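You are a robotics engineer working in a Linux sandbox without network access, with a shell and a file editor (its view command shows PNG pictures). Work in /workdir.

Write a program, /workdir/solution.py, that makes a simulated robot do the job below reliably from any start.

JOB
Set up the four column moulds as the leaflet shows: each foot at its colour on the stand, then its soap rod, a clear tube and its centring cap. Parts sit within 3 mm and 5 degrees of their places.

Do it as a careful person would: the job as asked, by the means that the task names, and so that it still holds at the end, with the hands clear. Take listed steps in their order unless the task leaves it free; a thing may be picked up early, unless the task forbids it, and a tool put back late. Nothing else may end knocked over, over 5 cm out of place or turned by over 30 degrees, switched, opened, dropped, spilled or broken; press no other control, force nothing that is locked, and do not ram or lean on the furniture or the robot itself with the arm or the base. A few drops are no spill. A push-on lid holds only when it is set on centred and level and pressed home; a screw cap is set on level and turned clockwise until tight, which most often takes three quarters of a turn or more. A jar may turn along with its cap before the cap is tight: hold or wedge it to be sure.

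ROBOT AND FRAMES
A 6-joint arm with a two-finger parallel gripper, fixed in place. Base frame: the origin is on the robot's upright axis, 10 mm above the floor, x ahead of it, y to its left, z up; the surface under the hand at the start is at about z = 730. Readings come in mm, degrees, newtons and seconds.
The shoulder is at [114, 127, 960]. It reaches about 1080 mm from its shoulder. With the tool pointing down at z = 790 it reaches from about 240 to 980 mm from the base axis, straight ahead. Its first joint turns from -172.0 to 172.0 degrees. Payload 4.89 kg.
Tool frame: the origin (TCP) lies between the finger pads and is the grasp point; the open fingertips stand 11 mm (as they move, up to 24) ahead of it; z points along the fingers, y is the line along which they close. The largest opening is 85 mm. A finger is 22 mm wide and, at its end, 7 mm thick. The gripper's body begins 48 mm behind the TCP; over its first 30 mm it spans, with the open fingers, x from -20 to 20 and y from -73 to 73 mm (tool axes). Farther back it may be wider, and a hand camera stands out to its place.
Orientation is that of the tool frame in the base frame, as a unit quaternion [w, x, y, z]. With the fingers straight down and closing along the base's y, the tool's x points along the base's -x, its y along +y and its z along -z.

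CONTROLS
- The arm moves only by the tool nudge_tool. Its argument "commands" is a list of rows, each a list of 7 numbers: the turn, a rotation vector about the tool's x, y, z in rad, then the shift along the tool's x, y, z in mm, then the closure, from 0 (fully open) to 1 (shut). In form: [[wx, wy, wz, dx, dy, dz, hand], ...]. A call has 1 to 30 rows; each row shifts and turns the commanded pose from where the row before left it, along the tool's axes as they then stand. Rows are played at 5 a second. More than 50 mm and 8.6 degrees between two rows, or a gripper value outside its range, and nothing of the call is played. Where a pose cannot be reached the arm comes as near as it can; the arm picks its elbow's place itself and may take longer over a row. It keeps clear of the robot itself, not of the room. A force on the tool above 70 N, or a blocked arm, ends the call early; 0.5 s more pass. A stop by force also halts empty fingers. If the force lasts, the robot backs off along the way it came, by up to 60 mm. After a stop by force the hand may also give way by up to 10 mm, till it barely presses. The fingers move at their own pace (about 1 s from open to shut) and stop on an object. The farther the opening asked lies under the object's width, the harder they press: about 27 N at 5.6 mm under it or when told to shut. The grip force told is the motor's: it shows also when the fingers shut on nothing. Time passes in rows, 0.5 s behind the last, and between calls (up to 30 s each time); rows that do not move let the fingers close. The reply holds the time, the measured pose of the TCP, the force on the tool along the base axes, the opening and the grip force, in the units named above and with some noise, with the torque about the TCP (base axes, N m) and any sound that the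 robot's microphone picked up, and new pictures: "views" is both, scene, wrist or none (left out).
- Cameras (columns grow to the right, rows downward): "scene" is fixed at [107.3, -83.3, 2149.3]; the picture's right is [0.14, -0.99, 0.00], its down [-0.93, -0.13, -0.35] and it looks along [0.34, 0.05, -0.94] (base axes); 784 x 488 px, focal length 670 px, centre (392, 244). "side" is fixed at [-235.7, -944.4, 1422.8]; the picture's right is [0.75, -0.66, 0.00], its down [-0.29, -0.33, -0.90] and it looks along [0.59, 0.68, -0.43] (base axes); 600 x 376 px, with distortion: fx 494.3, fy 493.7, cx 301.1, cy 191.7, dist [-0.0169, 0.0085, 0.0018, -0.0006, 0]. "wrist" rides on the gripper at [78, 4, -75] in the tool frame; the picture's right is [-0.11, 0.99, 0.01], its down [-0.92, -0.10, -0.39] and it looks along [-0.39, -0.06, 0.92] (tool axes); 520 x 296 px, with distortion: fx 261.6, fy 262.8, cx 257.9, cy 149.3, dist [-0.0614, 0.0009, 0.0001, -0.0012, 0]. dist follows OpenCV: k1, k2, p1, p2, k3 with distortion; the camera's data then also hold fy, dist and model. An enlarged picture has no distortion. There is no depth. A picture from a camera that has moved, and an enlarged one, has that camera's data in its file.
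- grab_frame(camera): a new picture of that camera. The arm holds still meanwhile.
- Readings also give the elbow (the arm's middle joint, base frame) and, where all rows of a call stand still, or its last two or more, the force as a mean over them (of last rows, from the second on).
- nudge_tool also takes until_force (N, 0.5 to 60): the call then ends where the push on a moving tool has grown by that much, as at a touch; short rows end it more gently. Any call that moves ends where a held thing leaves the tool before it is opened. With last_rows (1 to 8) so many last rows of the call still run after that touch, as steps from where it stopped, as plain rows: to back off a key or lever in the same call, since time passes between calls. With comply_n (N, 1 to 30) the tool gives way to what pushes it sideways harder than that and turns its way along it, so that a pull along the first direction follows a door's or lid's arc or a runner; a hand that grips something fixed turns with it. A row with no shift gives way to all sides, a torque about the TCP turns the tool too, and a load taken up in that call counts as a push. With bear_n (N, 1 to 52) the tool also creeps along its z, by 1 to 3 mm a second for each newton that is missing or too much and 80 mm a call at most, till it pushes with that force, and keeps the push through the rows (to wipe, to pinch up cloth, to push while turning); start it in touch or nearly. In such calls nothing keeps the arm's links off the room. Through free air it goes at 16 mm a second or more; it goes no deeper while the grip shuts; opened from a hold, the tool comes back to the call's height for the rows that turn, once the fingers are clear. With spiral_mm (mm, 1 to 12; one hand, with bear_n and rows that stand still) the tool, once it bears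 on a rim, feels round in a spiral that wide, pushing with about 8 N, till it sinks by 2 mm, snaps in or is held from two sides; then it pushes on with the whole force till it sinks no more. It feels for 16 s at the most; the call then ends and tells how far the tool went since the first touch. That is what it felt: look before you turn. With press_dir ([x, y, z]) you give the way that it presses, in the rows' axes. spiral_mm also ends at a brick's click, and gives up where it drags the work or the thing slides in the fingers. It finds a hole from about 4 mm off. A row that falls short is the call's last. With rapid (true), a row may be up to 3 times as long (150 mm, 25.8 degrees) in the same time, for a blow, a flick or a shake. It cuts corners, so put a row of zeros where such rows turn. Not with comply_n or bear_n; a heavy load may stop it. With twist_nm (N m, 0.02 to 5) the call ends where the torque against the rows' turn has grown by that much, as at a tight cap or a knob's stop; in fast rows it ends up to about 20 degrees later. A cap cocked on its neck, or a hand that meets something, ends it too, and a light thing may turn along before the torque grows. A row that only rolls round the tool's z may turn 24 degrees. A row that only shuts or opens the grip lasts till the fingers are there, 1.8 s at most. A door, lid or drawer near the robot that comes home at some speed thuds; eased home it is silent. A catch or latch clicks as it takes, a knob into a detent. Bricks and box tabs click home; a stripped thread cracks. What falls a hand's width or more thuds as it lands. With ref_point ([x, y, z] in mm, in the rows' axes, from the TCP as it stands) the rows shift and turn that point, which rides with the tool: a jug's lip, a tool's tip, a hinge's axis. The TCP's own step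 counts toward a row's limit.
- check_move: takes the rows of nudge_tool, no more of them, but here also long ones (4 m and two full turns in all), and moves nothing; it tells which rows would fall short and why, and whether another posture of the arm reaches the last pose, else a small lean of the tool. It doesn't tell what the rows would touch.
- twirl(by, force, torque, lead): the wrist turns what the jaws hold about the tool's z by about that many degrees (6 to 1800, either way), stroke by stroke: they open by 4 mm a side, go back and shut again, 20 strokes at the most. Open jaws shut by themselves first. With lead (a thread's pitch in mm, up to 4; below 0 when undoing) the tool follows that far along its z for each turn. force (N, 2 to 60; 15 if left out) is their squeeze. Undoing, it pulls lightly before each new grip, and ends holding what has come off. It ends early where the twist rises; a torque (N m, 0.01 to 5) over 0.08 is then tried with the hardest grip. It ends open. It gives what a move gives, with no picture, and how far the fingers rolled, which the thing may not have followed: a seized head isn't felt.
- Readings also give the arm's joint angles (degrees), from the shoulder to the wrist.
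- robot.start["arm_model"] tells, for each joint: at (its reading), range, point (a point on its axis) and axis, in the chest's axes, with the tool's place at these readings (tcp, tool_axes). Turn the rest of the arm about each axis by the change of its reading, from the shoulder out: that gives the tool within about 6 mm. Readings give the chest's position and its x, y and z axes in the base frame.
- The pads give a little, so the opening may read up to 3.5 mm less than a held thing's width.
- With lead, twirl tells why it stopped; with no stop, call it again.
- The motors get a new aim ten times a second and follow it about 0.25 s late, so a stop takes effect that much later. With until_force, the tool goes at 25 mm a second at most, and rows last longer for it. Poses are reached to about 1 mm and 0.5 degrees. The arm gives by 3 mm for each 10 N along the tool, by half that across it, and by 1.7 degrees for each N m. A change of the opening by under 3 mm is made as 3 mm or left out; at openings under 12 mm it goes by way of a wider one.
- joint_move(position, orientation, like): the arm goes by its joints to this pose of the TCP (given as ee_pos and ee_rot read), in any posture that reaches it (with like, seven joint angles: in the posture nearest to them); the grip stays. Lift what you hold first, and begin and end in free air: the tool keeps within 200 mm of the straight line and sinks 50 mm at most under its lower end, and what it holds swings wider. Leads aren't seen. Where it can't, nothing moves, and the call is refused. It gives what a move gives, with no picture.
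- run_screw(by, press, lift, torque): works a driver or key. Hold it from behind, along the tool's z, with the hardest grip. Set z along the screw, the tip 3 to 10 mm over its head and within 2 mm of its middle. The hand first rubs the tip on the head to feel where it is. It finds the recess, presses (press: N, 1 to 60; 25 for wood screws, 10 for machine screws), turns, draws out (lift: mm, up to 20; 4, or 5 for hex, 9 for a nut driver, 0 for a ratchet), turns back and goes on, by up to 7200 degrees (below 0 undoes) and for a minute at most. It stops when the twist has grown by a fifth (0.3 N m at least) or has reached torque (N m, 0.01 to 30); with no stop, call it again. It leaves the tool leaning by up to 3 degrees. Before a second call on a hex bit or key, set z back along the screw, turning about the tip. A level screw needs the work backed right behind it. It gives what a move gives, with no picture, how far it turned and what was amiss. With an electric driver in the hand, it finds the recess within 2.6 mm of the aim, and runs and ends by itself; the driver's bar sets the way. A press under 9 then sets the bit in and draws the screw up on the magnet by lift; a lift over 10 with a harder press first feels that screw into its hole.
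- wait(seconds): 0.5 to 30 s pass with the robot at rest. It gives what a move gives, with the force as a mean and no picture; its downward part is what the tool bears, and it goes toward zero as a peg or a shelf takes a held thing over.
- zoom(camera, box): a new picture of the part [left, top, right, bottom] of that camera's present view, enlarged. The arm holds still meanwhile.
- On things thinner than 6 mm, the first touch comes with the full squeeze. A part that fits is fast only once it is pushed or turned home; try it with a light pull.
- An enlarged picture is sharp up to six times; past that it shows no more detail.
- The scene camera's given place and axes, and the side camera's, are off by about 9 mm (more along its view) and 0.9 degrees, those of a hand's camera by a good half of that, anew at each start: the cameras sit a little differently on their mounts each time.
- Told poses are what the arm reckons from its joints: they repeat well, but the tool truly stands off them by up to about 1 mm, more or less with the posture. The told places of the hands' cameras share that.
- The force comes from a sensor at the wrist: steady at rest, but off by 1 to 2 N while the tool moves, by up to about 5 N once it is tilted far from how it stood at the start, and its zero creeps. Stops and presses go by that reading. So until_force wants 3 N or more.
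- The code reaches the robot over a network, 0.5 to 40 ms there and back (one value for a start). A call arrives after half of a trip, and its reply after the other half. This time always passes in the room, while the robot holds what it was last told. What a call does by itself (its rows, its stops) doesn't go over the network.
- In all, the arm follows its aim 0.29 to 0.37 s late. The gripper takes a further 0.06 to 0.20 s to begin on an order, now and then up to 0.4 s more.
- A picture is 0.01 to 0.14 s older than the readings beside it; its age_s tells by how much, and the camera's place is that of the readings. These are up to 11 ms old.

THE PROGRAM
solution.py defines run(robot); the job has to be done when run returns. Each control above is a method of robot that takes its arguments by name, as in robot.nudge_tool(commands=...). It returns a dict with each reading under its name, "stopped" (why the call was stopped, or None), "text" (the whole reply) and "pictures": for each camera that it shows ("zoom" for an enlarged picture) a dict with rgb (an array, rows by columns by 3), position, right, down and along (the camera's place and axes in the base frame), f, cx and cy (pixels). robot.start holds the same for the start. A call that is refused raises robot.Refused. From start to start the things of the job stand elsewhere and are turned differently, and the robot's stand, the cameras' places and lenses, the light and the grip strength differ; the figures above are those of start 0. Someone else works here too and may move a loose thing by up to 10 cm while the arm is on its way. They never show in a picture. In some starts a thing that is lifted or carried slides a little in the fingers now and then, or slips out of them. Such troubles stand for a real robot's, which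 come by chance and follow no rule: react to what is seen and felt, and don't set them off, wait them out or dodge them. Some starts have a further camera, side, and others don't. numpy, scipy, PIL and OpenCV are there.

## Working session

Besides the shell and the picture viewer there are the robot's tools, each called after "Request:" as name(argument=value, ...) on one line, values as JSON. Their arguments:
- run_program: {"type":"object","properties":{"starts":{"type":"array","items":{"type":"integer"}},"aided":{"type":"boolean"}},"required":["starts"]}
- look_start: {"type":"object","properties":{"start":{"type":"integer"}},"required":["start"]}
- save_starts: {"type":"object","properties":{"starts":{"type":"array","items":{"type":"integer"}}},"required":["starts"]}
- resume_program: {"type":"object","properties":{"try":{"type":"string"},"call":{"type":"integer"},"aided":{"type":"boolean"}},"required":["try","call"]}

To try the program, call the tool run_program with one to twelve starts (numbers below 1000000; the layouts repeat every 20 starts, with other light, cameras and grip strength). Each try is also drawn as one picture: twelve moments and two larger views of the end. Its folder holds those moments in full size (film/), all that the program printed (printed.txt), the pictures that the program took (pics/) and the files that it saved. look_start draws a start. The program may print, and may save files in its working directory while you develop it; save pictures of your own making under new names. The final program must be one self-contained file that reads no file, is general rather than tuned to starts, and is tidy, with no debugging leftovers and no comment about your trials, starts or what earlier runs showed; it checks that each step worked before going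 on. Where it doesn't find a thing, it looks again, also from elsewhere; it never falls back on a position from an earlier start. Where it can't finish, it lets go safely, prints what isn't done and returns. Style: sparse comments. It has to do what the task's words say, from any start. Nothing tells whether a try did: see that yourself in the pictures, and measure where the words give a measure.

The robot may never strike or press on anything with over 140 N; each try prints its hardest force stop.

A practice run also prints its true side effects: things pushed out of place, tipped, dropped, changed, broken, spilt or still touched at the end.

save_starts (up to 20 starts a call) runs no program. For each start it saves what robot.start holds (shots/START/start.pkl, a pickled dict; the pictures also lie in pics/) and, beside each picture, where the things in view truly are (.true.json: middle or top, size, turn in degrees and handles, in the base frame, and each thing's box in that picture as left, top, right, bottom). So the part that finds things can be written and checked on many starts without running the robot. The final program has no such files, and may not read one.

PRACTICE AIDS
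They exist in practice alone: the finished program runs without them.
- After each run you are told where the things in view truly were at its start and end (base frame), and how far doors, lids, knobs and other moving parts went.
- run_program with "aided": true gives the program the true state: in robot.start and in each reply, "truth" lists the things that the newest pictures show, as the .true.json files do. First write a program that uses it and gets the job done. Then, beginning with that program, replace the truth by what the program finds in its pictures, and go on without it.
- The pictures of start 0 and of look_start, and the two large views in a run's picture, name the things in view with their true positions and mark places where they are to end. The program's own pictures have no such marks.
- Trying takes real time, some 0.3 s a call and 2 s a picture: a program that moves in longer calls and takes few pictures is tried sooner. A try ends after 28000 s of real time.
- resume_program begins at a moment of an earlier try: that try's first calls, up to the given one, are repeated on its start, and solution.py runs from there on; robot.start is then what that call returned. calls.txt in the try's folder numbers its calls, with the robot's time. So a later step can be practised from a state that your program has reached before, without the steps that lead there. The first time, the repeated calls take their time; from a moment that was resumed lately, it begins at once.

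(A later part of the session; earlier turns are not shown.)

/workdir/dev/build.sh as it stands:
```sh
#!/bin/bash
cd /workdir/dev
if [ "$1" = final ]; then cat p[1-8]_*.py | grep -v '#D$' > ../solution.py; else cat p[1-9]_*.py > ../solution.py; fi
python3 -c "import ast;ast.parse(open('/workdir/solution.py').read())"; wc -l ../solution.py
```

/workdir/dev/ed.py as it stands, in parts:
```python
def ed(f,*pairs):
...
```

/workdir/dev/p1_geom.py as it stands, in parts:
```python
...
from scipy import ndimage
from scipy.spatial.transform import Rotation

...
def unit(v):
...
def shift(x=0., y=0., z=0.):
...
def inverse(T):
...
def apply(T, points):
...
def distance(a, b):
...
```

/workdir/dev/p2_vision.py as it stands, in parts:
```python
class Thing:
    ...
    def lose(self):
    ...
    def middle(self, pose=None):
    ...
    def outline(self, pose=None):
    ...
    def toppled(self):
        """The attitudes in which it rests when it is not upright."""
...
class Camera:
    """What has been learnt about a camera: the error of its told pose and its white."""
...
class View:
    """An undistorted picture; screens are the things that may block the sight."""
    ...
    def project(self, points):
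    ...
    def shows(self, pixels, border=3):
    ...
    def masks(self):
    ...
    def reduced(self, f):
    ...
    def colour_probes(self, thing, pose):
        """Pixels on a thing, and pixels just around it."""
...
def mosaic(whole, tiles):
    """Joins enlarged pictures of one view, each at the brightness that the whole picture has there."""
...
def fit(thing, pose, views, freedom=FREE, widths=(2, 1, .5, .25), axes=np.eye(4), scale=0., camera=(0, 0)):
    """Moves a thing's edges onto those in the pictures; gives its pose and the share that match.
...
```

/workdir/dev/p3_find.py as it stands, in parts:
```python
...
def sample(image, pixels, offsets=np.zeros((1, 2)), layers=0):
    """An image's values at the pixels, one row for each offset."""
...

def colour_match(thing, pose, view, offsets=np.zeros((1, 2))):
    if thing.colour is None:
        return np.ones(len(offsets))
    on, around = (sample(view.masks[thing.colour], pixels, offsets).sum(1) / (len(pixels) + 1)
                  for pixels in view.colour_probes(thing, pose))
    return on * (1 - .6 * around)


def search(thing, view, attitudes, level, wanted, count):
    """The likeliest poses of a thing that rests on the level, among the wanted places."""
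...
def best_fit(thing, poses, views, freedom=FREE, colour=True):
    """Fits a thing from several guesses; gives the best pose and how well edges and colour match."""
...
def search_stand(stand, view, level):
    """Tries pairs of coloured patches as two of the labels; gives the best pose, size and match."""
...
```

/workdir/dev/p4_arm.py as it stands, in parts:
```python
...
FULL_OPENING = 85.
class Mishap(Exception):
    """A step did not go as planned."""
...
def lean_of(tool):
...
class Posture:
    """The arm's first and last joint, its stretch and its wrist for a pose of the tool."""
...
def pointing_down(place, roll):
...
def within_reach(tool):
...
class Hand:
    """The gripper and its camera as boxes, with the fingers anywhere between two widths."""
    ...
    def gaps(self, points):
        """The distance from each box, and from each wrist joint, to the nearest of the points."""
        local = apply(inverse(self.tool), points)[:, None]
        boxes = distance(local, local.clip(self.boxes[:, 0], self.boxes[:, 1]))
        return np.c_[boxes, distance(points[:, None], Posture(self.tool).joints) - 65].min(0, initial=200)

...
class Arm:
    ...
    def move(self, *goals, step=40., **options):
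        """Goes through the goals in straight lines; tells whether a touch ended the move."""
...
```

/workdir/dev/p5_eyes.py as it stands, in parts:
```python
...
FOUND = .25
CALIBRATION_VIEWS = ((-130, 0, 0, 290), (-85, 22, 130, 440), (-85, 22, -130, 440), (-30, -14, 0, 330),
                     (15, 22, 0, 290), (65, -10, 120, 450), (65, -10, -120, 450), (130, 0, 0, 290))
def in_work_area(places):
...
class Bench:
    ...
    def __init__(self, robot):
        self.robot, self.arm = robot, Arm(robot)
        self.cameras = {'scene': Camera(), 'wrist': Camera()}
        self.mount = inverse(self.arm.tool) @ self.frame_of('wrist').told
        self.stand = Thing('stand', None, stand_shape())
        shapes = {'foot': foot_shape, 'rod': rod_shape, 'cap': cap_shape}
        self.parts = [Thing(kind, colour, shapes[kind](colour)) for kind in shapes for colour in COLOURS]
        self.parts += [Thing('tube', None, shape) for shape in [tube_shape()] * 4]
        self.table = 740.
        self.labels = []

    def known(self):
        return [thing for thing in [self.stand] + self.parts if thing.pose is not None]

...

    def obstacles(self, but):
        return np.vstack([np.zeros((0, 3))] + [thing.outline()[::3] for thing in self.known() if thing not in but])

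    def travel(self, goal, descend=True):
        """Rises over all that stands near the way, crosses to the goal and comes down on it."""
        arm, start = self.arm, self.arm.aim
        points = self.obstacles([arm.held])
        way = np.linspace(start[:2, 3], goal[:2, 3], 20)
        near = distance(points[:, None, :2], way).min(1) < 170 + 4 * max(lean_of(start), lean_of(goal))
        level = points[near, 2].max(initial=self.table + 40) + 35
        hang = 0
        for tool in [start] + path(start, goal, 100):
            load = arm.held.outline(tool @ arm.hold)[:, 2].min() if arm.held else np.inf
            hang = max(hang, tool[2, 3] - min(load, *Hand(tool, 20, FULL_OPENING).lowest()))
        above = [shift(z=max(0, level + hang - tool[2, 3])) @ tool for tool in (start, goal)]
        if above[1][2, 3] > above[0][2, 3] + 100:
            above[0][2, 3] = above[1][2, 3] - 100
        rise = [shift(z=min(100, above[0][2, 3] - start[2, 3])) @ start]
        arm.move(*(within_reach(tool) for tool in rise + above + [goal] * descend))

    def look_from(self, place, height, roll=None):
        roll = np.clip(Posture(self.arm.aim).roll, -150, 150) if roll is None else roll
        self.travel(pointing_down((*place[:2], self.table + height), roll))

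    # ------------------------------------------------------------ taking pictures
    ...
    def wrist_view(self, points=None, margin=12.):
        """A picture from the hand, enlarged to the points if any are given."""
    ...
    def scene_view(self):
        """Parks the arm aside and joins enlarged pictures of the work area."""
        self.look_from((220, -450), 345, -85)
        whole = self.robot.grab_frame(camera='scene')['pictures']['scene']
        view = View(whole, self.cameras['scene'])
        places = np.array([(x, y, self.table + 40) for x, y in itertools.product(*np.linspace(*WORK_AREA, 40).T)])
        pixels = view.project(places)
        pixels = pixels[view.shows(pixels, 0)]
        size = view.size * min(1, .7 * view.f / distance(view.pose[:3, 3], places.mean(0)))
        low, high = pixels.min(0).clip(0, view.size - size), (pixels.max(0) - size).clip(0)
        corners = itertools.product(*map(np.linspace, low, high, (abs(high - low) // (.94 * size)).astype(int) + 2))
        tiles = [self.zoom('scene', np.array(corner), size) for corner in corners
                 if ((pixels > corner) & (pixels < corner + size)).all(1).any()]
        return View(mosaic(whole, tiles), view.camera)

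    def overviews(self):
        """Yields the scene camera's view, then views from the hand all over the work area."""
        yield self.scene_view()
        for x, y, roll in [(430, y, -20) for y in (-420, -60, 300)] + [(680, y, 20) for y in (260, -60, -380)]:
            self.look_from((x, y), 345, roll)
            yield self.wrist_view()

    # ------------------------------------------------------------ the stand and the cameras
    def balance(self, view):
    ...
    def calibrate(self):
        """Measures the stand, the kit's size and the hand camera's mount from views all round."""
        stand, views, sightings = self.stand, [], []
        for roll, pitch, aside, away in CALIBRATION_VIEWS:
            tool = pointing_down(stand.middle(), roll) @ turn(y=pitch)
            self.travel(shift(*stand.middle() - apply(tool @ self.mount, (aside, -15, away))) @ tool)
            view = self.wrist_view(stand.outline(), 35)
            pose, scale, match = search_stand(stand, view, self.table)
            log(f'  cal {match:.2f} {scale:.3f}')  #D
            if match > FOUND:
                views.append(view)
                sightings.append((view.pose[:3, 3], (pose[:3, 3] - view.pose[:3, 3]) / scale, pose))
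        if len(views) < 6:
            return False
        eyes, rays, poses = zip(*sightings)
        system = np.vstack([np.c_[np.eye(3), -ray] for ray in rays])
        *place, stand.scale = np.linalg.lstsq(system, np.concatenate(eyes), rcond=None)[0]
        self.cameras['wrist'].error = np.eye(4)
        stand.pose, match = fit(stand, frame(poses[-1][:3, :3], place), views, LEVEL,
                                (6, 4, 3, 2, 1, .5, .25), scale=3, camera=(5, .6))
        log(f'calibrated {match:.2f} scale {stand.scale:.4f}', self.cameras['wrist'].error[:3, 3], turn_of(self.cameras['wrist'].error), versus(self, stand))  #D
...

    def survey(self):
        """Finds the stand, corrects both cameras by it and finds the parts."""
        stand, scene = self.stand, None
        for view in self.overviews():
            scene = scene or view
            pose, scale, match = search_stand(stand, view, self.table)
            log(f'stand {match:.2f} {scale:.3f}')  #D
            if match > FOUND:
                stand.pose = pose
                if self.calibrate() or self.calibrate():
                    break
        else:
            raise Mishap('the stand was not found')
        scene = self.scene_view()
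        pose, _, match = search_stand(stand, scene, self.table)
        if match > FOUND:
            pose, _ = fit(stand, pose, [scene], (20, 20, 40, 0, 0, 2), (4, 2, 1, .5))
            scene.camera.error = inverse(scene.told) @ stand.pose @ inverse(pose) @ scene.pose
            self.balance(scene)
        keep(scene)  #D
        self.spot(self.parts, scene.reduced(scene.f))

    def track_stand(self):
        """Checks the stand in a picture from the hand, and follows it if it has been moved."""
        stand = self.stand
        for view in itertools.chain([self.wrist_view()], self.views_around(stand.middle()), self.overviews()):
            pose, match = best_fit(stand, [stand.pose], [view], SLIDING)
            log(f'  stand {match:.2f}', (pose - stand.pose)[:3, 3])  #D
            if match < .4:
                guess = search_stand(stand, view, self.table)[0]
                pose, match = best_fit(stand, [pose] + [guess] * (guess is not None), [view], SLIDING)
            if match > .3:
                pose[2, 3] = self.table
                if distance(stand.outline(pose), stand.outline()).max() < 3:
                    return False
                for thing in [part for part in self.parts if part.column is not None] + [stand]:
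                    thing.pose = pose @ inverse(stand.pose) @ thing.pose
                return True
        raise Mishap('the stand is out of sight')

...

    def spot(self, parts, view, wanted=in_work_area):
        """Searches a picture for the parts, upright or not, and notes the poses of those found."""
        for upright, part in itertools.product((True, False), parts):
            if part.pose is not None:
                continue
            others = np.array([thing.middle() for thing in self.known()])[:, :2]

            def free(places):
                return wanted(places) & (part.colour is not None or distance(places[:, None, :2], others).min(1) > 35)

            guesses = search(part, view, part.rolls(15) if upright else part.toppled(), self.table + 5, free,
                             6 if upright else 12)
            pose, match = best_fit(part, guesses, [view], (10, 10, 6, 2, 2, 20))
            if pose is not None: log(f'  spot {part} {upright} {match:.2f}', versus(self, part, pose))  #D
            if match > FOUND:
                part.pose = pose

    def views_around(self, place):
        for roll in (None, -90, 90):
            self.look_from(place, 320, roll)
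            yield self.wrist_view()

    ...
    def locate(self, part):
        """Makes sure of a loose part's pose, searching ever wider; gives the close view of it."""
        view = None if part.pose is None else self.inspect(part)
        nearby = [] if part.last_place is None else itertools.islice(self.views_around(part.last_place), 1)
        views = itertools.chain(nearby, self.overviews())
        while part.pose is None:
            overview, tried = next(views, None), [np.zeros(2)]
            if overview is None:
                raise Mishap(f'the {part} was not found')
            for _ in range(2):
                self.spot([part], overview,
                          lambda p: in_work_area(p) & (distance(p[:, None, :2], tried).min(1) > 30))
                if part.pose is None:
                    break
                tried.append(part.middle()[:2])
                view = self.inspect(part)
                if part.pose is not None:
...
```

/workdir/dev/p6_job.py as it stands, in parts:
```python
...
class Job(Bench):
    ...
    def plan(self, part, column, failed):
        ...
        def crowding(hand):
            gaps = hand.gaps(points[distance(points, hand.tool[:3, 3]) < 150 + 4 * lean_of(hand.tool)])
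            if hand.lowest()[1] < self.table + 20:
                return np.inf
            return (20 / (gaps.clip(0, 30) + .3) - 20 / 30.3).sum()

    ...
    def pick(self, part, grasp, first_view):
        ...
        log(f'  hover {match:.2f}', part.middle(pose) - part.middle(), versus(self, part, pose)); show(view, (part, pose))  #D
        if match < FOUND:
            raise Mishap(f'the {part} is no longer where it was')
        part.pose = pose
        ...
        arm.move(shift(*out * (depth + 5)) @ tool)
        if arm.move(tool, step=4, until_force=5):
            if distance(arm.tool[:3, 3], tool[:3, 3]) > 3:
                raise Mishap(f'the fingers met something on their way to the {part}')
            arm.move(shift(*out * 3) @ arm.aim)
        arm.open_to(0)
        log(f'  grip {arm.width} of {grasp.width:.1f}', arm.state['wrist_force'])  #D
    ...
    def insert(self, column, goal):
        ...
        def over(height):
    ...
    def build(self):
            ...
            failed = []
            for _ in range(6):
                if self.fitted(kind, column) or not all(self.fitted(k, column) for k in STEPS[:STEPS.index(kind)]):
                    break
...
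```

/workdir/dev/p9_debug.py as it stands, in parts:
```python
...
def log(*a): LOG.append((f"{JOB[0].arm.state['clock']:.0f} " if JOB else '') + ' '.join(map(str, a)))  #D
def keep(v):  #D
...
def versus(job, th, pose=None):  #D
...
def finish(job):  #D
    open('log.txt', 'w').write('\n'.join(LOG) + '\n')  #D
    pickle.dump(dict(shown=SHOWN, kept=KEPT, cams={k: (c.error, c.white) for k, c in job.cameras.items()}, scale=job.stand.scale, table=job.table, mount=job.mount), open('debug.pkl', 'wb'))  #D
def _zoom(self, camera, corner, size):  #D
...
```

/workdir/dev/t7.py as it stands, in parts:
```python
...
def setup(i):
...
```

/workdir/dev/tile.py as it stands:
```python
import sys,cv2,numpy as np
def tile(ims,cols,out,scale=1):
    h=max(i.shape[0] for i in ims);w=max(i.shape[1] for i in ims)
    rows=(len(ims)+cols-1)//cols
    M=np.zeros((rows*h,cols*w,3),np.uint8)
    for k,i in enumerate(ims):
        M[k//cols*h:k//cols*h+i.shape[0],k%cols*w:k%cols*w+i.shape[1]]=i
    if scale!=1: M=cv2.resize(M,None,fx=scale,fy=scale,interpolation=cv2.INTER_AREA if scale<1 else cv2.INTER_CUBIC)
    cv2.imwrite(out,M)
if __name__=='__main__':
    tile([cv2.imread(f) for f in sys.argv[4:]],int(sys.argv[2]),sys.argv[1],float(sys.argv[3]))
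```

View /workdir/my/a.png

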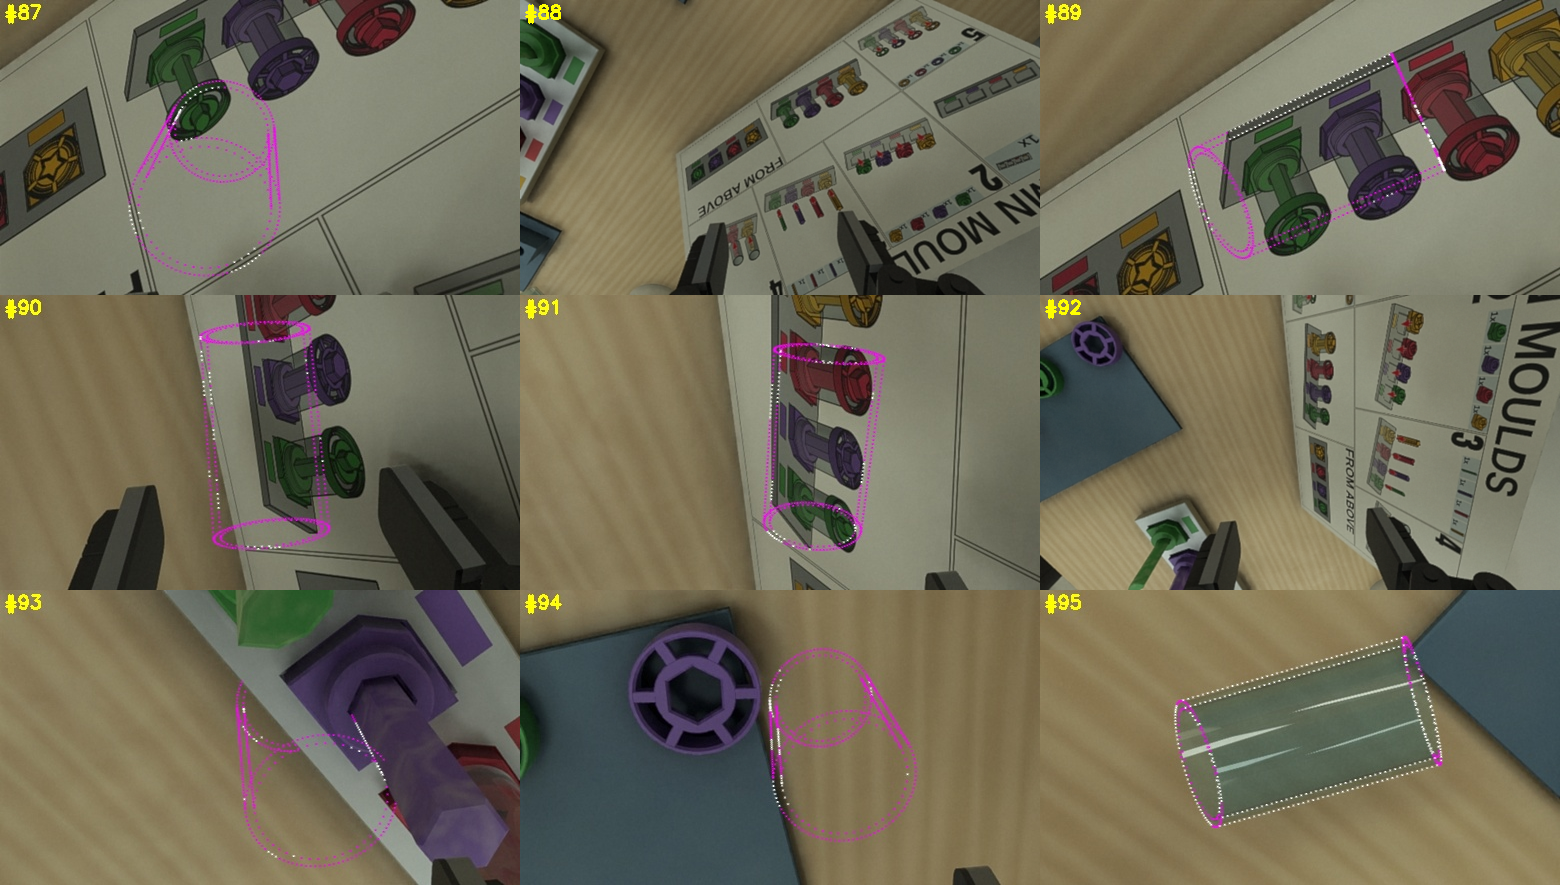

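```bash
cd /workdir
python3 dev/tile.py my/a.png 3 0.85 $(ls shots/*/pics/000_side.png | head -12); ls shots/*/pics/000_side.png | cut -d/ -f2 | tr '\n' ' '
```

```text
0 1 10 11 12 13 14 15 16 17 18 19 2 3 4 5 6 7 8 9 
```

View /workdir/my/a.png

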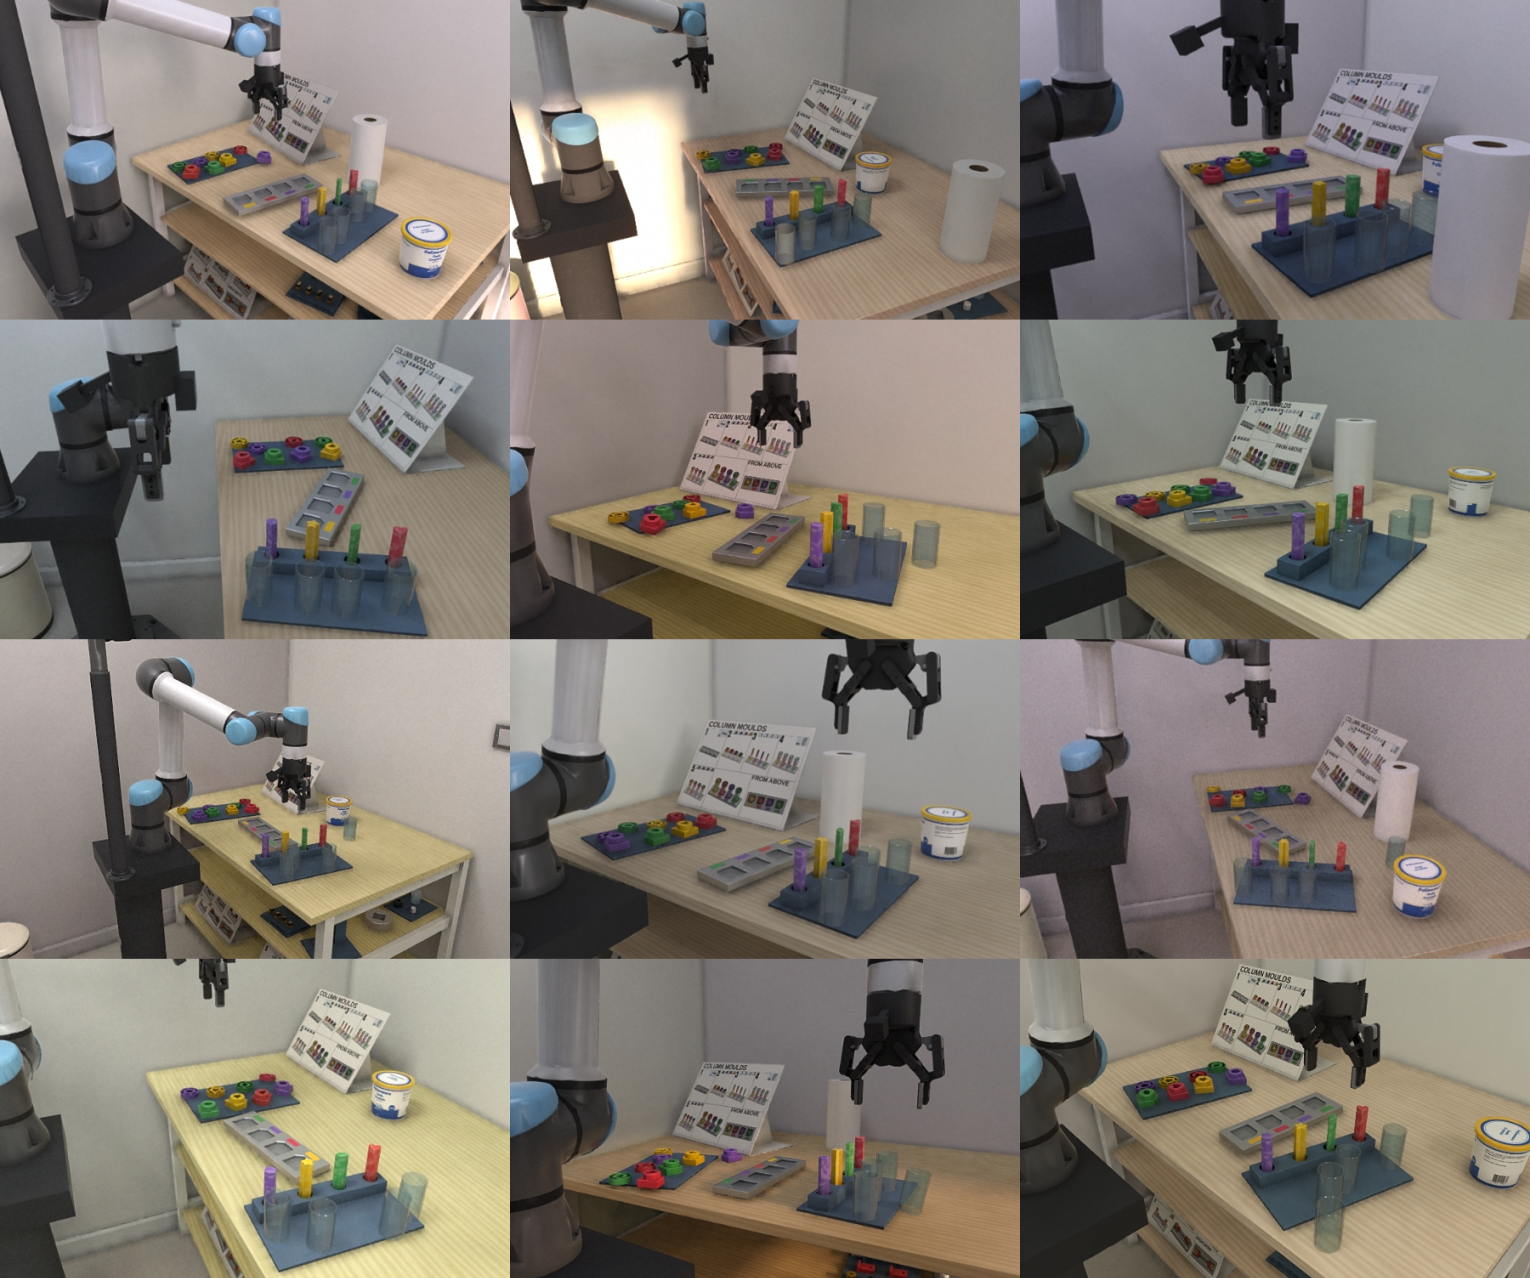

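```bash
cd /workdir/dev && cat > t9.py <<'E'
from t7 import *
def features(v,z,step=2.):
    X,Y=np.meshgrid(np.arange(250,1100,step),np.arange(-750,600,step),indexing='ij')
    u=v.project(np.dstack([X,Y,X*0+z])).astype(np.float32)
    top=cv2.remap(cv2.GaussianBlur(v.rgb,(0,0),.8),u,None,cv2.INTER_LINEAR)
    L=np.log(top.astype(np.float32)+3); ch=L[...,::2]-L[...,1:2]
    g=cv2.GaussianBlur(L[...,2],(0,0),1)-cv2.GaussianBlur(L[...,2],(0,0),3)
    dx,dy=cv2.Sobel(g,-1,1,0,scale=.125),cv2.Sobel(g,-1,0,1,scale=.125)
    n=dx*dx+dy*dy+.0015**2
    c,s=cv2.blur((dx*dx-dy*dy)/n,(17,17)),cv2.blur(2*dx*dy/n,(17,17))
    ok=v.shows(u); ref=unit(np.array([c[ok].mean(),s[ok].mean()]))
    grain=c*ref[0]+s*ref[1]
    col=np.median(ch[ok&(grain>np.percentile(grain[ok],75))],0)
    dc=distance(cv2.GaussianBlur(ch,(0,0),2),col)
    return top,grain,dc
ims=[]
for i in (16,10,2,18):
    d,v,z=setup(i)
    for w in (v,View(d['wrist'][0][0],Camera()),View(d['wrist'][2][0],Camera())):
        top,grain,dc=features(w,z)
        ims+=[top[...,::-1],np.dstack([(dc<.09)*120,(grain.clip(0,1)*255),(grain.clip(0,1)*255)]).astype(np.uint8)]
tile(ims,6,'/workdir/my/a.png',.42)
E
python3 t9.py >/dev/null
```

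```text
(no output)
```

View /workdir/my/a.png

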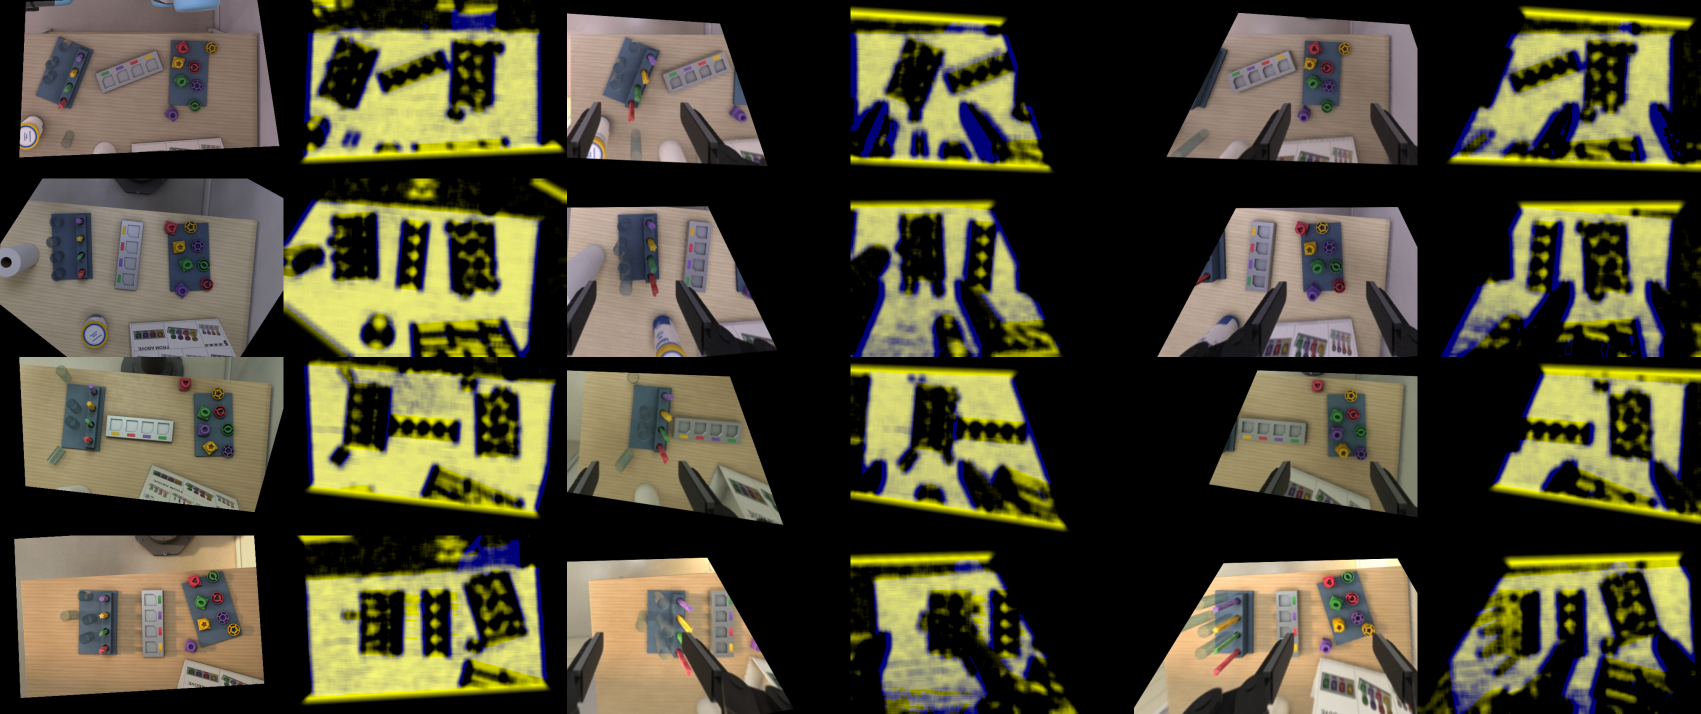

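```bash
cd /workdir/dev && cat >> p3_find.py <<'E'


# ---------------------------------------------------------------- other things on the table

MAP_CORNER, MAP_STEP = np.array([200., -950.]), 2.5
GROUND = MAP_CORNER + MAP_STEP * np.dstack(np.mgrid[:420, :680])


def bare_ground(view, level):
    """Marks the cells of GROUND at which a picture shows the table's grain or a mat."""
    pixels = np.float32(view.project(np.insert(GROUND, 2, level, -1)))
    light = np.log(cv2.remap(cv2.GaussianBlur(view.rgb, (0, 0), .8), pixels, None, cv2.INTER_LINEAR) + 3.)
    chroma = cv2.GaussianBlur(light[..., ::2] - light[..., 1:2], (0, 0), 2)
    ripple = cv2.GaussianBlur(light[..., 2], (0, 0), .8) - cv2.GaussianBlur(light[..., 2], (0, 0), 2.5)
    slope = np.dstack(np.gradient(ripple)) @ (1, 1j)
    stripes = ndimage.uniform_filter(slope ** 2 / (abs(slope) ** 2 + 3e-6), 13)
    shown = view.shows(pixels, 6)
    grain = shown & ((stripes * np.exp(-1j * np.angle(stripes[shown].sum()))).real > .35)
    if not grain.any():
        return grain
    tint = chroma - np.median(chroma[grain], axis=0)
    mat = shown & (tint[..., 0] < -.2) & (tint[..., 1] > .2)
    return ndimage.binary_opening(grain & (np.linalg.norm(tint, axis=2) < .1) | mat, np.ones((7, 7)))


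def carve(views, level):
    """Places on a coarser grid, and how high a thing could stand there without hiding bare ground."""
    places, steps = GROUND[::6, ::6], np.arange(300, -1, -30)
    heights = np.full(places.shape[:2], steps[0])
    for view in views:
        bare, eye = bare_ground(view, level), view.pose[:3, 3]
        for step in steps:
            behind = eye[:2] + (places - eye[:2]) * (eye[2] - level) / (eye[2] - level - step)
            cells = np.moveaxis((behind - MAP_CORNER) / MAP_STEP, 2, 0)
            heights[ndimage.map_coordinates(bare, cells, order=0) & (heights > step)] = step
    table = np.zeros(heights.shape, np.uint8)
    if (heights == 0).any():
        cv2.fillConvexPoly(table, cv2.convexHull(cv2.findNonZero(np.uint8(heights == 0))), 1)
    heights[(table.cumsum(0) < 2) & (table * (places[..., 0] < 450)).any(0)] = 0
    return places, heights
E
python3 - <<'E'
from ed import ed
ed('p3_find.py','''def colour_match(thing, pose, view, offsets=np.zeros((1, 2))):
    if thing.colour is None:
        return np.ones(len(offsets))
    on, around = (sample(view.masks[thing.colour], pixels, offsets).sum(1) / (len(pixels) + 1)
                  for pixels in view.colour_probes(thing, pose))
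    return on * (1 - .6 * around)
''','''def colour_match(thing, pose, view, offsets=np.zeros((1, 2))):
    """How far a thing is in sight and its colour fills its outline without spilling over."""
    probes = view.colour_probes(thing, pose)
    in_sight = min(1, 1.4 * len(probes[0]) / len(thing.shape.body))
    if thing.colour is None:
        return np.full(len(offsets), in_sight)
    on, around = (sample(view.masks[thing.colour], pixels, offsets).sum(1) / (len(pixels) + 1) for pixels in probes)
    return in_sight * on * (1 - .6 * around)
''')
s=open('p5_eyes.py').read()
a=s.index('    def survey('); b=s.index('    def track_stand(')
s=s[:a]+'''    def survey(self):
        """Finds the stand, corrects both cameras by it, finds the parts and maps what else is there."""
        stand, views = self.stand, list(self.sweep())
        for view in itertools.chain(views, self.overviews()):
            pose, _, match = search_stand(stand, view, self.table)
            log(f'stand {match:.2f}')  #D
            if match > FOUND:
                stand.pose = pose
                if self.calibrate():
                    break
        else:
            raise Mishap('the stand was not found')
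        scene = self.scene_view()
        pose, _, match = search_stand(stand, scene, self.table)
        if match > FOUND:
            pose, _ = fit(stand, pose, [scene], (20, 20, 40, 0, 0, 2), (4, 2, 1, .5))
            scene.camera.error = inverse(scene.told) @ stand.pose @ inverse(pose) @ scene.pose
            self.balance(scene)
        self.spot(self.parts, scene.reduced(scene.f))
        places, heights = carve(views + [scene], self.table)
        heights[KDTree(self.obstacles()[:, :2]).query(places)[0] < 30] = 0
        heights = ndimage.grey_opening(heights, 4)
        self.clutter = np.vstack([np.insert(places[heights >= max(h, 90)], 2, self.table + h, 1)
                                  for h in range(30, 301, 30)])
        self.map = heights  #D

'''+s[b:]
a=s.index('    def spot('); b=s.index('    def views_around(')
s=s[:a]+'''    def enough(self, part):
        """The match from which on a loose part counts as seen."""
        return (.37 if part.kind == 'tube' else .28) * self.strictness

    def spot(self, parts, view, ruled_out=()):
        """Searches a picture for the parts, upright or not, and notes the poses of those found."""
        for part in parts:
            taken = [thing.middle() for thing in self.known() if part.kind == 'tube']
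            taken = KDTree(np.array([np.zeros(3), *taken, *ruled_out])[:, :2])

            def free(places):
                return in_work_area(places) & (taken.query(places[:, :2])[0] > 35)

            fits = []
            for attitudes, count in ((part.rolls(15), 6), (part.toppled(), 14)):
                guesses = search(part, view, attitudes, self.table + 5, free, count)
                fits.append(best_fit(part, guesses, [view], (10, 10, 10, 3, 3, 20)))
                if fits[-1][0] is not None: log(f'  spot {part} {count} {fits[-1][1]:.2f}', versus(self, part, fits[-1][0]))  #D
                if fits[-1][1] > self.enough(part) + .05:
                    break
            pose, match = max(fits, key=lambda item: item[1])
            if match > self.enough(part) - .03:
                part.pose = pose

'''+s[b:]
open('p5_eyes.py','w').write(s)
ed('p1_geom.py','from scipy.spatial.transform','from scipy.spatial import KDTree\nfrom scipy.spatial.transform')
ed('p5_eyes.py','''        self.labels = []
''','''        self.labels = []
        self.clutter = np.zeros((0, 3))
        self.strictness = 1.
''','''    def obstacles(self, but):
        return np.vstack([np.zeros((0, 3))] + [''','''    def obstacles(self, but=()):
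        return np.vstack([self.clutter] + [''','< 170 + 4','< 140 + 4',
'''        roll = np.clip(Posture(self.arm.aim).roll, -150, 150) if roll is None else roll
        self.travel(pointing_down((*place[:2], self.table + height), roll))
''','''        """Brings the hand over a place, turned or raised as far as it must be to stay clear."""
        roll = np.clip(Posture(self.arm.aim).roll, -150, 150) if roll is None else roll
        rolls = sorted([roll, *range(-150, 151, 50)], key=lambda other: abs(other - roll))
        points = self.obstacles([self.arm.held])
        for extra, roll in itertools.product(range(0, 200, 40), rolls):
            tool = within_reach(pointing_down((*place[:2], self.table + height + extra), roll))
            if height + extra > 340 or Hand(tool, 20, FULL_OPENING).gaps(points).min() > 20:
                break
        self.travel(tool)
''','''        return View(mosaic(whole, tiles), view.camera)

    def overviews(self):
        """Yields the scene camera's view, then views from the hand all over the work area."""
        yield self.scene_view()
        for x, y, roll in [(430, y, -20) for y in (-420, -60, 300)] + [(680, y, 20) for y in (260, -60, -380)]:
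            self.look_from((x, y), 345, roll)
            yield self.wrist_view()
''','''        view = View(mosaic(whole, tiles), view.camera)
        keep(view)  #D
        return view

    def sweep(self):
        """Yields views from the hand all over the work area."""
        for x, y, roll in SWEEP_VIEWS:
            self.look_from((x, y), 345, roll)
            yield self.wrist_view()

    def overviews(self):
        yield self.scene_view()
        yield from self.sweep()
''','''CALIBRATION_VIEWS =''','''SWEEP_VIEWS = ((430, -60, -30), (400, -430, -20), (620, -430, -10), (730, -80, -15), (700, 260, -20),
               (420, 260, -10), (600, 130, 85), (560, -250, 55))
CALIBRATION_VIEWS =''',
'''        if match > FOUND:
            part.pose = pose
        else:
            part.lose()''','''        if match > self.enough(part):
            part.pose = pose
            self.clutter = self.clutter[KDTree(part.outline()[:, :2]).query(self.clutter[:, :2])[0] > 25]
        else:
            part.lose()''',
"overview, tried = next(views, None), [np.zeros(2)]","overview, tried = next(views, None), []",
'''                self.spot([part], overview,
                          lambda p: in_work_area(p) & (distance(p[:, None, :2], tried).min(1) > 30))
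''','''                self.spot([part], overview, tried)
''','tried.append(part.middle()[:2])','tried.append(part.middle())',
'def travel(self, goal, descend=True):','def travel(self, goal):','[goal] * descend','[goal]')
ed('p4_arm.py','''        local = apply(inverse(self.tool), points)[:, None]
''','''        points = points[distance(points, apply(self.tool, (0, 0, -130))) < 270]
        local = apply(inverse(self.tool), points)[:, None]
''')
ed('p6_job.py','''            gaps = hand.gaps(points[distance(points, hand.tool[:3, 3]) < 150 + 4 * lean_of(hand.tool)])
''','','(20 / (gaps.clip(0, 30)','(20 / (hand.gaps(points).clip(0, 30)',
'''        if match < FOUND:
            raise Mishap(f'the {part} is no longer''','''        if match < self.enough(part):
            part.lose()
            raise Mishap(f'the {part} is no longer''',
'''        if arm.move(tool, step=4, until_force=5):
            if distance(arm.tool[:3, 3], tool[:3, 3]) > 3:
                raise Mishap(f'the fingers met something on their way to the {part}')
            arm.move(shift(*out * 3) @ arm.aim)
''','''        touched = arm.move(tool, step=4, until_force=5)
        if distance(arm.tool[:3, 3], tool[:3, 3]) > 3.5:
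            raise Mishap(f'the fingers did not get down to the {part}')
        if touched:
            arm.move(shift(*out * 4) @ arm.aim)
''','''            for _ in range(6):
                if self.fitted''','''            for attempt in range(6):
                self.strictness = 1 - .05 * attempt
                if self.fitted''')
ed('p9_debug.py','mount=job.mount)','mount=job.mount, map=getattr(job,"map",None))')
E
./build.sh
```

```text
1423 ../solution.py
```

Request:
run_program(starts=[16,18,10,13], aided=true)

```text
start 16: the program ran to its end; ended at 690 s after 383 calls; force stops 0; side effects: none; picture: runs/010_start16/film.png
truly, at the start (base frame, mm): column mould stand middle [587.0, -134.0, 740.0], turned -69.0 degrees; yellow mould foot middle [544.0, 94.0, 754.0], turned 78.0 degrees; yellow soap star rod middle [579.0, -385.0, 791.0], turned -58.0 degrees; clear mould tube middle [458.0, -429.0, 780.0], turned -57.0 degrees; yellow centring cap middle [476.0, 252.0, 743.0], turned 105.0 degrees; red mould foot middle [475.0, 114.0, 754.0], turned 32.0 degrees; red soap heart rod middle [714.0, -439.0, 791.0], turned -80.0 degrees; clear mould tube middle [537.0, -487.0, 780.0], turned -93.0 degrees; red centring cap middle [565.0, 170.0, 746.0], turned -179.0 degrees; purple mould foot middle [787.0, 67.0, 746.0], turned 145.0 degrees; purple soap hexagon rod middle [508.0, -358.0, 791.0], turned 145.0 degrees; clear mould tube middle [603.0, -499.0, 780.0], turned -4.0 degrees; purple centring cap middle [652.0, 182.0, 746.0], turned -100.0 degrees; green mould foot middle [628.0, 108.0, 754.0], turned -139.0 degrees; green soap leaf rod middle [646.0, -412.0, 791.0], turned -7.0 degrees; clear mould tube middle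 [892.0, -419.0, 772.0], turned -58.0 degrees
truly, at the end (base frame, mm): column mould stand middle [587.0, -134.0, 740.0], turned -69.0 degrees; yellow mould foot middle [556.0, -30.0, 758.0], turned -69.0 degrees; yellow soap star rod middle [556.0, -29.0, 811.0], turned 4.0 degrees; clear mould tube middle [555.0, -30.0, 803.0], turned 25.0 degrees; yellow centring cap middle [556.0, -30.0, 843.0], turned -141.0 degrees; red mould foot middle [582.0, -98.0, 758.0], turned -69.0 degrees; red soap heart rod middle [582.0, -98.0, 811.0], turned -69.0 degrees; clear mould tube middle [583.0, -98.0, 803.0], turned -159.0 degrees; red centring cap middle [583.0, -99.0, 843.0], turned -70.0 degrees; purple mould foot middle [608.0, -166.0, 758.0], turned -69.0 degrees; purple soap hexagon rod middle [608.0, -167.0, 811.0], turned 111.0 degrees; clear mould tube middle [607.0, -166.0, 803.0], turned -3.0 degrees; purple centring cap middle [607.0, -166.0, 843.0], turned -129.0 degrees; green mould foot middle [634.0, -234.0, 758.0], turned -69.0 degrees; green soap leaf rod middle [634.0, -234.0, 811.0], turned 111.0 degrees; clear mould tube middle [635.0, -234.0, 803.0], turned 82.0 degrees
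All four moulds are set up.

start 18: the program ran to its end; ended at 942 s after 440 calls; force stops 0; side effects: none; picture: runs/010_start18/film.png
truly, at the start (base frame, mm): column mould stand middle [666.0, -23.0, 756.0], turned -179.0 degrees; yellow mould foot middle [668.0, 217.0, 769.0], turned -169.0 degrees; yellow soap star rod middle [626.0, -236.0, 807.0], turned -119.0 degrees; clear mould tube middle [539.0, -326.0, 796.0], turned 158.0 degrees; yellow centring cap middle [693.0, 357.0, 761.0], turned 140.0 degrees; red mould foot middle [468.0, 173.0, 769.0], turned 18.0 degrees; red soap heart rod middle [777.0, -239.0, 807.0], turned -38.0 degrees; clear mould tube middle [628.0, -401.0, 792.0], turned -8.0 degrees; red centring cap middle [546.0, 279.0, 761.0], turned 143.0 degrees; purple mould foot middle [772.0, 158.0, 762.0], turned 162.0 degrees; purple soap hexagon rod middle [550.0, -235.0, 807.0], turned 113.0 degrees; clear mould tube middle [645.0, -307.0, 796.0], turned -102.0 degrees; purple centring cap middle [637.0, 305.0, 761.0], turned 107.0 degrees; green mould foot middle [567.0, 204.0, 769.0], turned -21.0 degrees; green soap leaf rod middle [702.0, -237.0, 807.0], turned 61.0 degrees; clear mould tube middle [729.0, -319.0, 796.0], turned 59.0 degrees
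truly, at the end (base frame, mm): column mould stand middle [666.0, -23.0, 756.0], turned -179.0 degrees; yellow mould foot middle [777.0, -28.0, 774.0], turned -179.0 degrees; yellow soap star rod middle [778.0, -28.0, 828.0], turned -107.0 degrees; clear mould tube middle [630.0, -31.0, 820.0], turned -162.0 degrees; yellow centring cap middle [776.0, -28.0, 860.0], turned 109.0 degrees; red mould foot middle [703.0, -29.0, 774.0], turned -179.0 degrees; red soap heart rod middle [703.0, -29.0, 828.0], turned -179.0 degrees; clear mould tube middle [555.0, -33.0, 820.0], turned 65.0 degrees; red centring cap middle [702.0, -29.0, 860.0], turned -179.0 degrees; purple mould foot middle [630.0, -30.0, 774.0], turned -179.0 degrees; purple soap hexagon rod middle [630.0, -30.0, 828.0], turned -178.0 degrees; clear mould tube middle [703.0, -29.0, 820.0], turned -71.0 degrees; purple centring cap middle [630.0, -30.0, 860.0], turned -178.0 degrees; green mould foot middle [555.0, -33.0, 774.0], turned -179.0 degrees; green soap leaf rod middle [556.0, -32.0, 828.0], turned 2.0 degrees; clear mould tube middle [777.0, -29.0, 820.0], turned 96.0 degrees
yellow column: the tube is no longer where it was
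green column: the tube is no longer where it was
green column: the tube is no longer where it was
purple column: the purple cap is no longer where it was
All four moulds are set up.

start 10: the program ran to its end; ended at 869 s after 476 calls; force stops 0; side effects: none; picture: runs/010_start10/film.png
truly, at the start (base frame, mm): column mould stand middle [612.0, -137.0, 753.0], turned -6.0 degrees; yellow mould foot middle [572.0, 97.0, 767.0], turned 97.0 degrees; yellow soap star rod middle [532.0, -359.0, 805.0], turned -134.0 degrees; clear mould tube middle [459.0, -465.0, 794.0], turned -2.0 degrees; yellow centring cap middle [478.0, 150.0, 759.0], turned 105.0 degrees; red mould foot middle [482.0, 56.0, 767.0], turned -20.0 degrees; red soap heart rod middle [687.0, -354.0, 805.0], turned -38.0 degrees; clear mould tube middle [548.0, -481.0, 794.0], turned -7.0 degrees; red centring cap middle [747.0, 229.0, 759.0], turned 2.0 degrees; purple mould foot middle [773.0, 110.0, 767.0], turned -39.0 degrees; purple soap hexagon rod middle [454.0, -362.0, 805.0], turned -68.0 degrees; clear mould tube middle [617.0, -464.0, 794.0], turned -68.0 degrees; purple centring cap middle [567.0, 184.0, 759.0], turned -64.0 degrees; green mould foot middle [652.0, 131.0, 767.0], turned -155.0 degrees; green soap leaf rod middle [610.0, -356.0, 805.0], turned 43.0 degrees; clear mould tube middle [695.0, -457.0, 794.0], turned 17.0 degrees
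truly, at the end (base frame, mm): column mould stand middle [612.0, -137.0, 753.0], turned -6.0 degrees; yellow mould foot middle [500.0, -118.0, 772.0], turned -6.0 degrees; yellow soap star rod middle [501.0, -119.0, 827.0], turned -150.0 degrees; clear mould tube middle [499.0, -118.0, 818.0], turned 11.0 degrees; yellow centring cap middle [500.0, -118.0, 860.0], turned 67.0 degrees; red mould foot middle [574.0, -125.0, 772.0], turned -6.0 degrees; red soap heart rod middle [574.0, -126.0, 827.0], turned -6.0 degrees; clear mould tube middle [725.0, -140.0, 818.0], turned 32.0 degrees; red centring cap middle [573.0, -125.0, 860.0], turned -6.0 degrees; purple mould foot middle [650.0, -132.0, 772.0], turned -6.0 degrees; purple soap hexagon rod middle [650.0, -132.0, 827.0], turned -6.0 degrees; clear mould tube middle [574.0, -125.0, 818.0], turned -100.0 degrees; purple centring cap middle [650.0, -132.0, 860.0], turned -65.0 degrees; green mould foot middle [725.0, -140.0, 772.0], turned -6.0 degrees; green soap leaf rod middle [726.0, -140.0, 827.0], turned -5.0 degrees; clear mould tube middle [650.0, -132.0, 818.0], turned 49.0 degrees
purple column: the purple rod does not go home
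All four moulds are set up.

start 13: the program ran to its end; ended at 691 s after 377 calls; force stops 0; side effects: none; picture: runs/010_start13/film.png
truly, at the start (base frame, mm): column mould stand middle [562.0, -114.0, 759.0], turned -30.0 degrees; yellow mould foot middle [493.0, 102.0, 774.0], turned -176.0 degrees; yellow soap star rod middle [479.0, -386.0, 813.0], turned 3.0 degrees; clear mould tube middle [418.0, -482.0, 801.0], turned -171.0 degrees; yellow centring cap middle [475.0, 186.0, 765.0], turned 161.0 degrees; red mould foot middle [397.0, 98.0, 774.0], turned -3.0 degrees; red soap heart rod middle [635.0, -373.0, 813.0], turned -34.0 degrees; clear mould tube middle [484.0, -456.0, 801.0], turned 37.0 degrees; red centring cap middle [701.0, 229.0, 761.0], turned -52.0 degrees; purple mould foot middle [643.0, 86.0, 774.0], turned -67.0 degrees; purple soap hexagon rod middle [400.0, -396.0, 813.0], turned 166.0 degrees; clear mould tube middle [589.0, -498.0, 801.0], turned 105.0 degrees; purple centring cap middle [402.0, 215.0, 765.0], turned 13.0 degrees; green mould foot middle [568.0, 94.0, 774.0], turned 27.0 degrees; green soap leaf rod middle [557.0, -380.0, 813.0], turned 65.0 degrees; clear mould tube middle [750.0, -465.0, 793.0], turned 162.0 degrees
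truly, at the end (base frame, mm): column mould stand middle [562.0, -114.0, 759.0], turned -30.0 degrees; yellow mould foot middle [466.0, -50.0, 779.0], turned -30.0 degrees; yellow soap star rod middle [465.0, -49.0, 835.0], turned 42.0 degrees; clear mould tube middle [533.0, -89.0, 826.0], turned 172.0 degrees; yellow centring cap middle [466.0, -50.0, 868.0], turned 114.0 degrees; red mould foot middle [533.0, -88.0, 779.0], turned -30.0 degrees; red soap heart rod middle [533.0, -89.0, 835.0], turned -30.0 degrees; clear mould tube middle [467.0, -50.0, 826.0], turned 19.0 degrees; red centring cap middle [533.0, -89.0, 868.0], turned -29.0 degrees; purple mould foot middle [599.0, -126.0, 779.0], turned -30.0 degrees; purple soap hexagon rod middle [600.0, -127.0, 835.0], turned -150.0 degrees; clear mould tube middle [666.0, -164.0, 826.0], turned 137.0 degrees; purple centring cap middle [599.0, -127.0, 868.0], turned -30.0 degrees; green mould foot middle [666.0, -164.0, 779.0], turned -29.0 degrees; green soap leaf rod middle [667.0, -163.0, 835.0], turned 150.0 degrees; clear mould tube middle [599.0, -126.0, 826.0], turned -177.0 degrees
All four moulds are set up.
```

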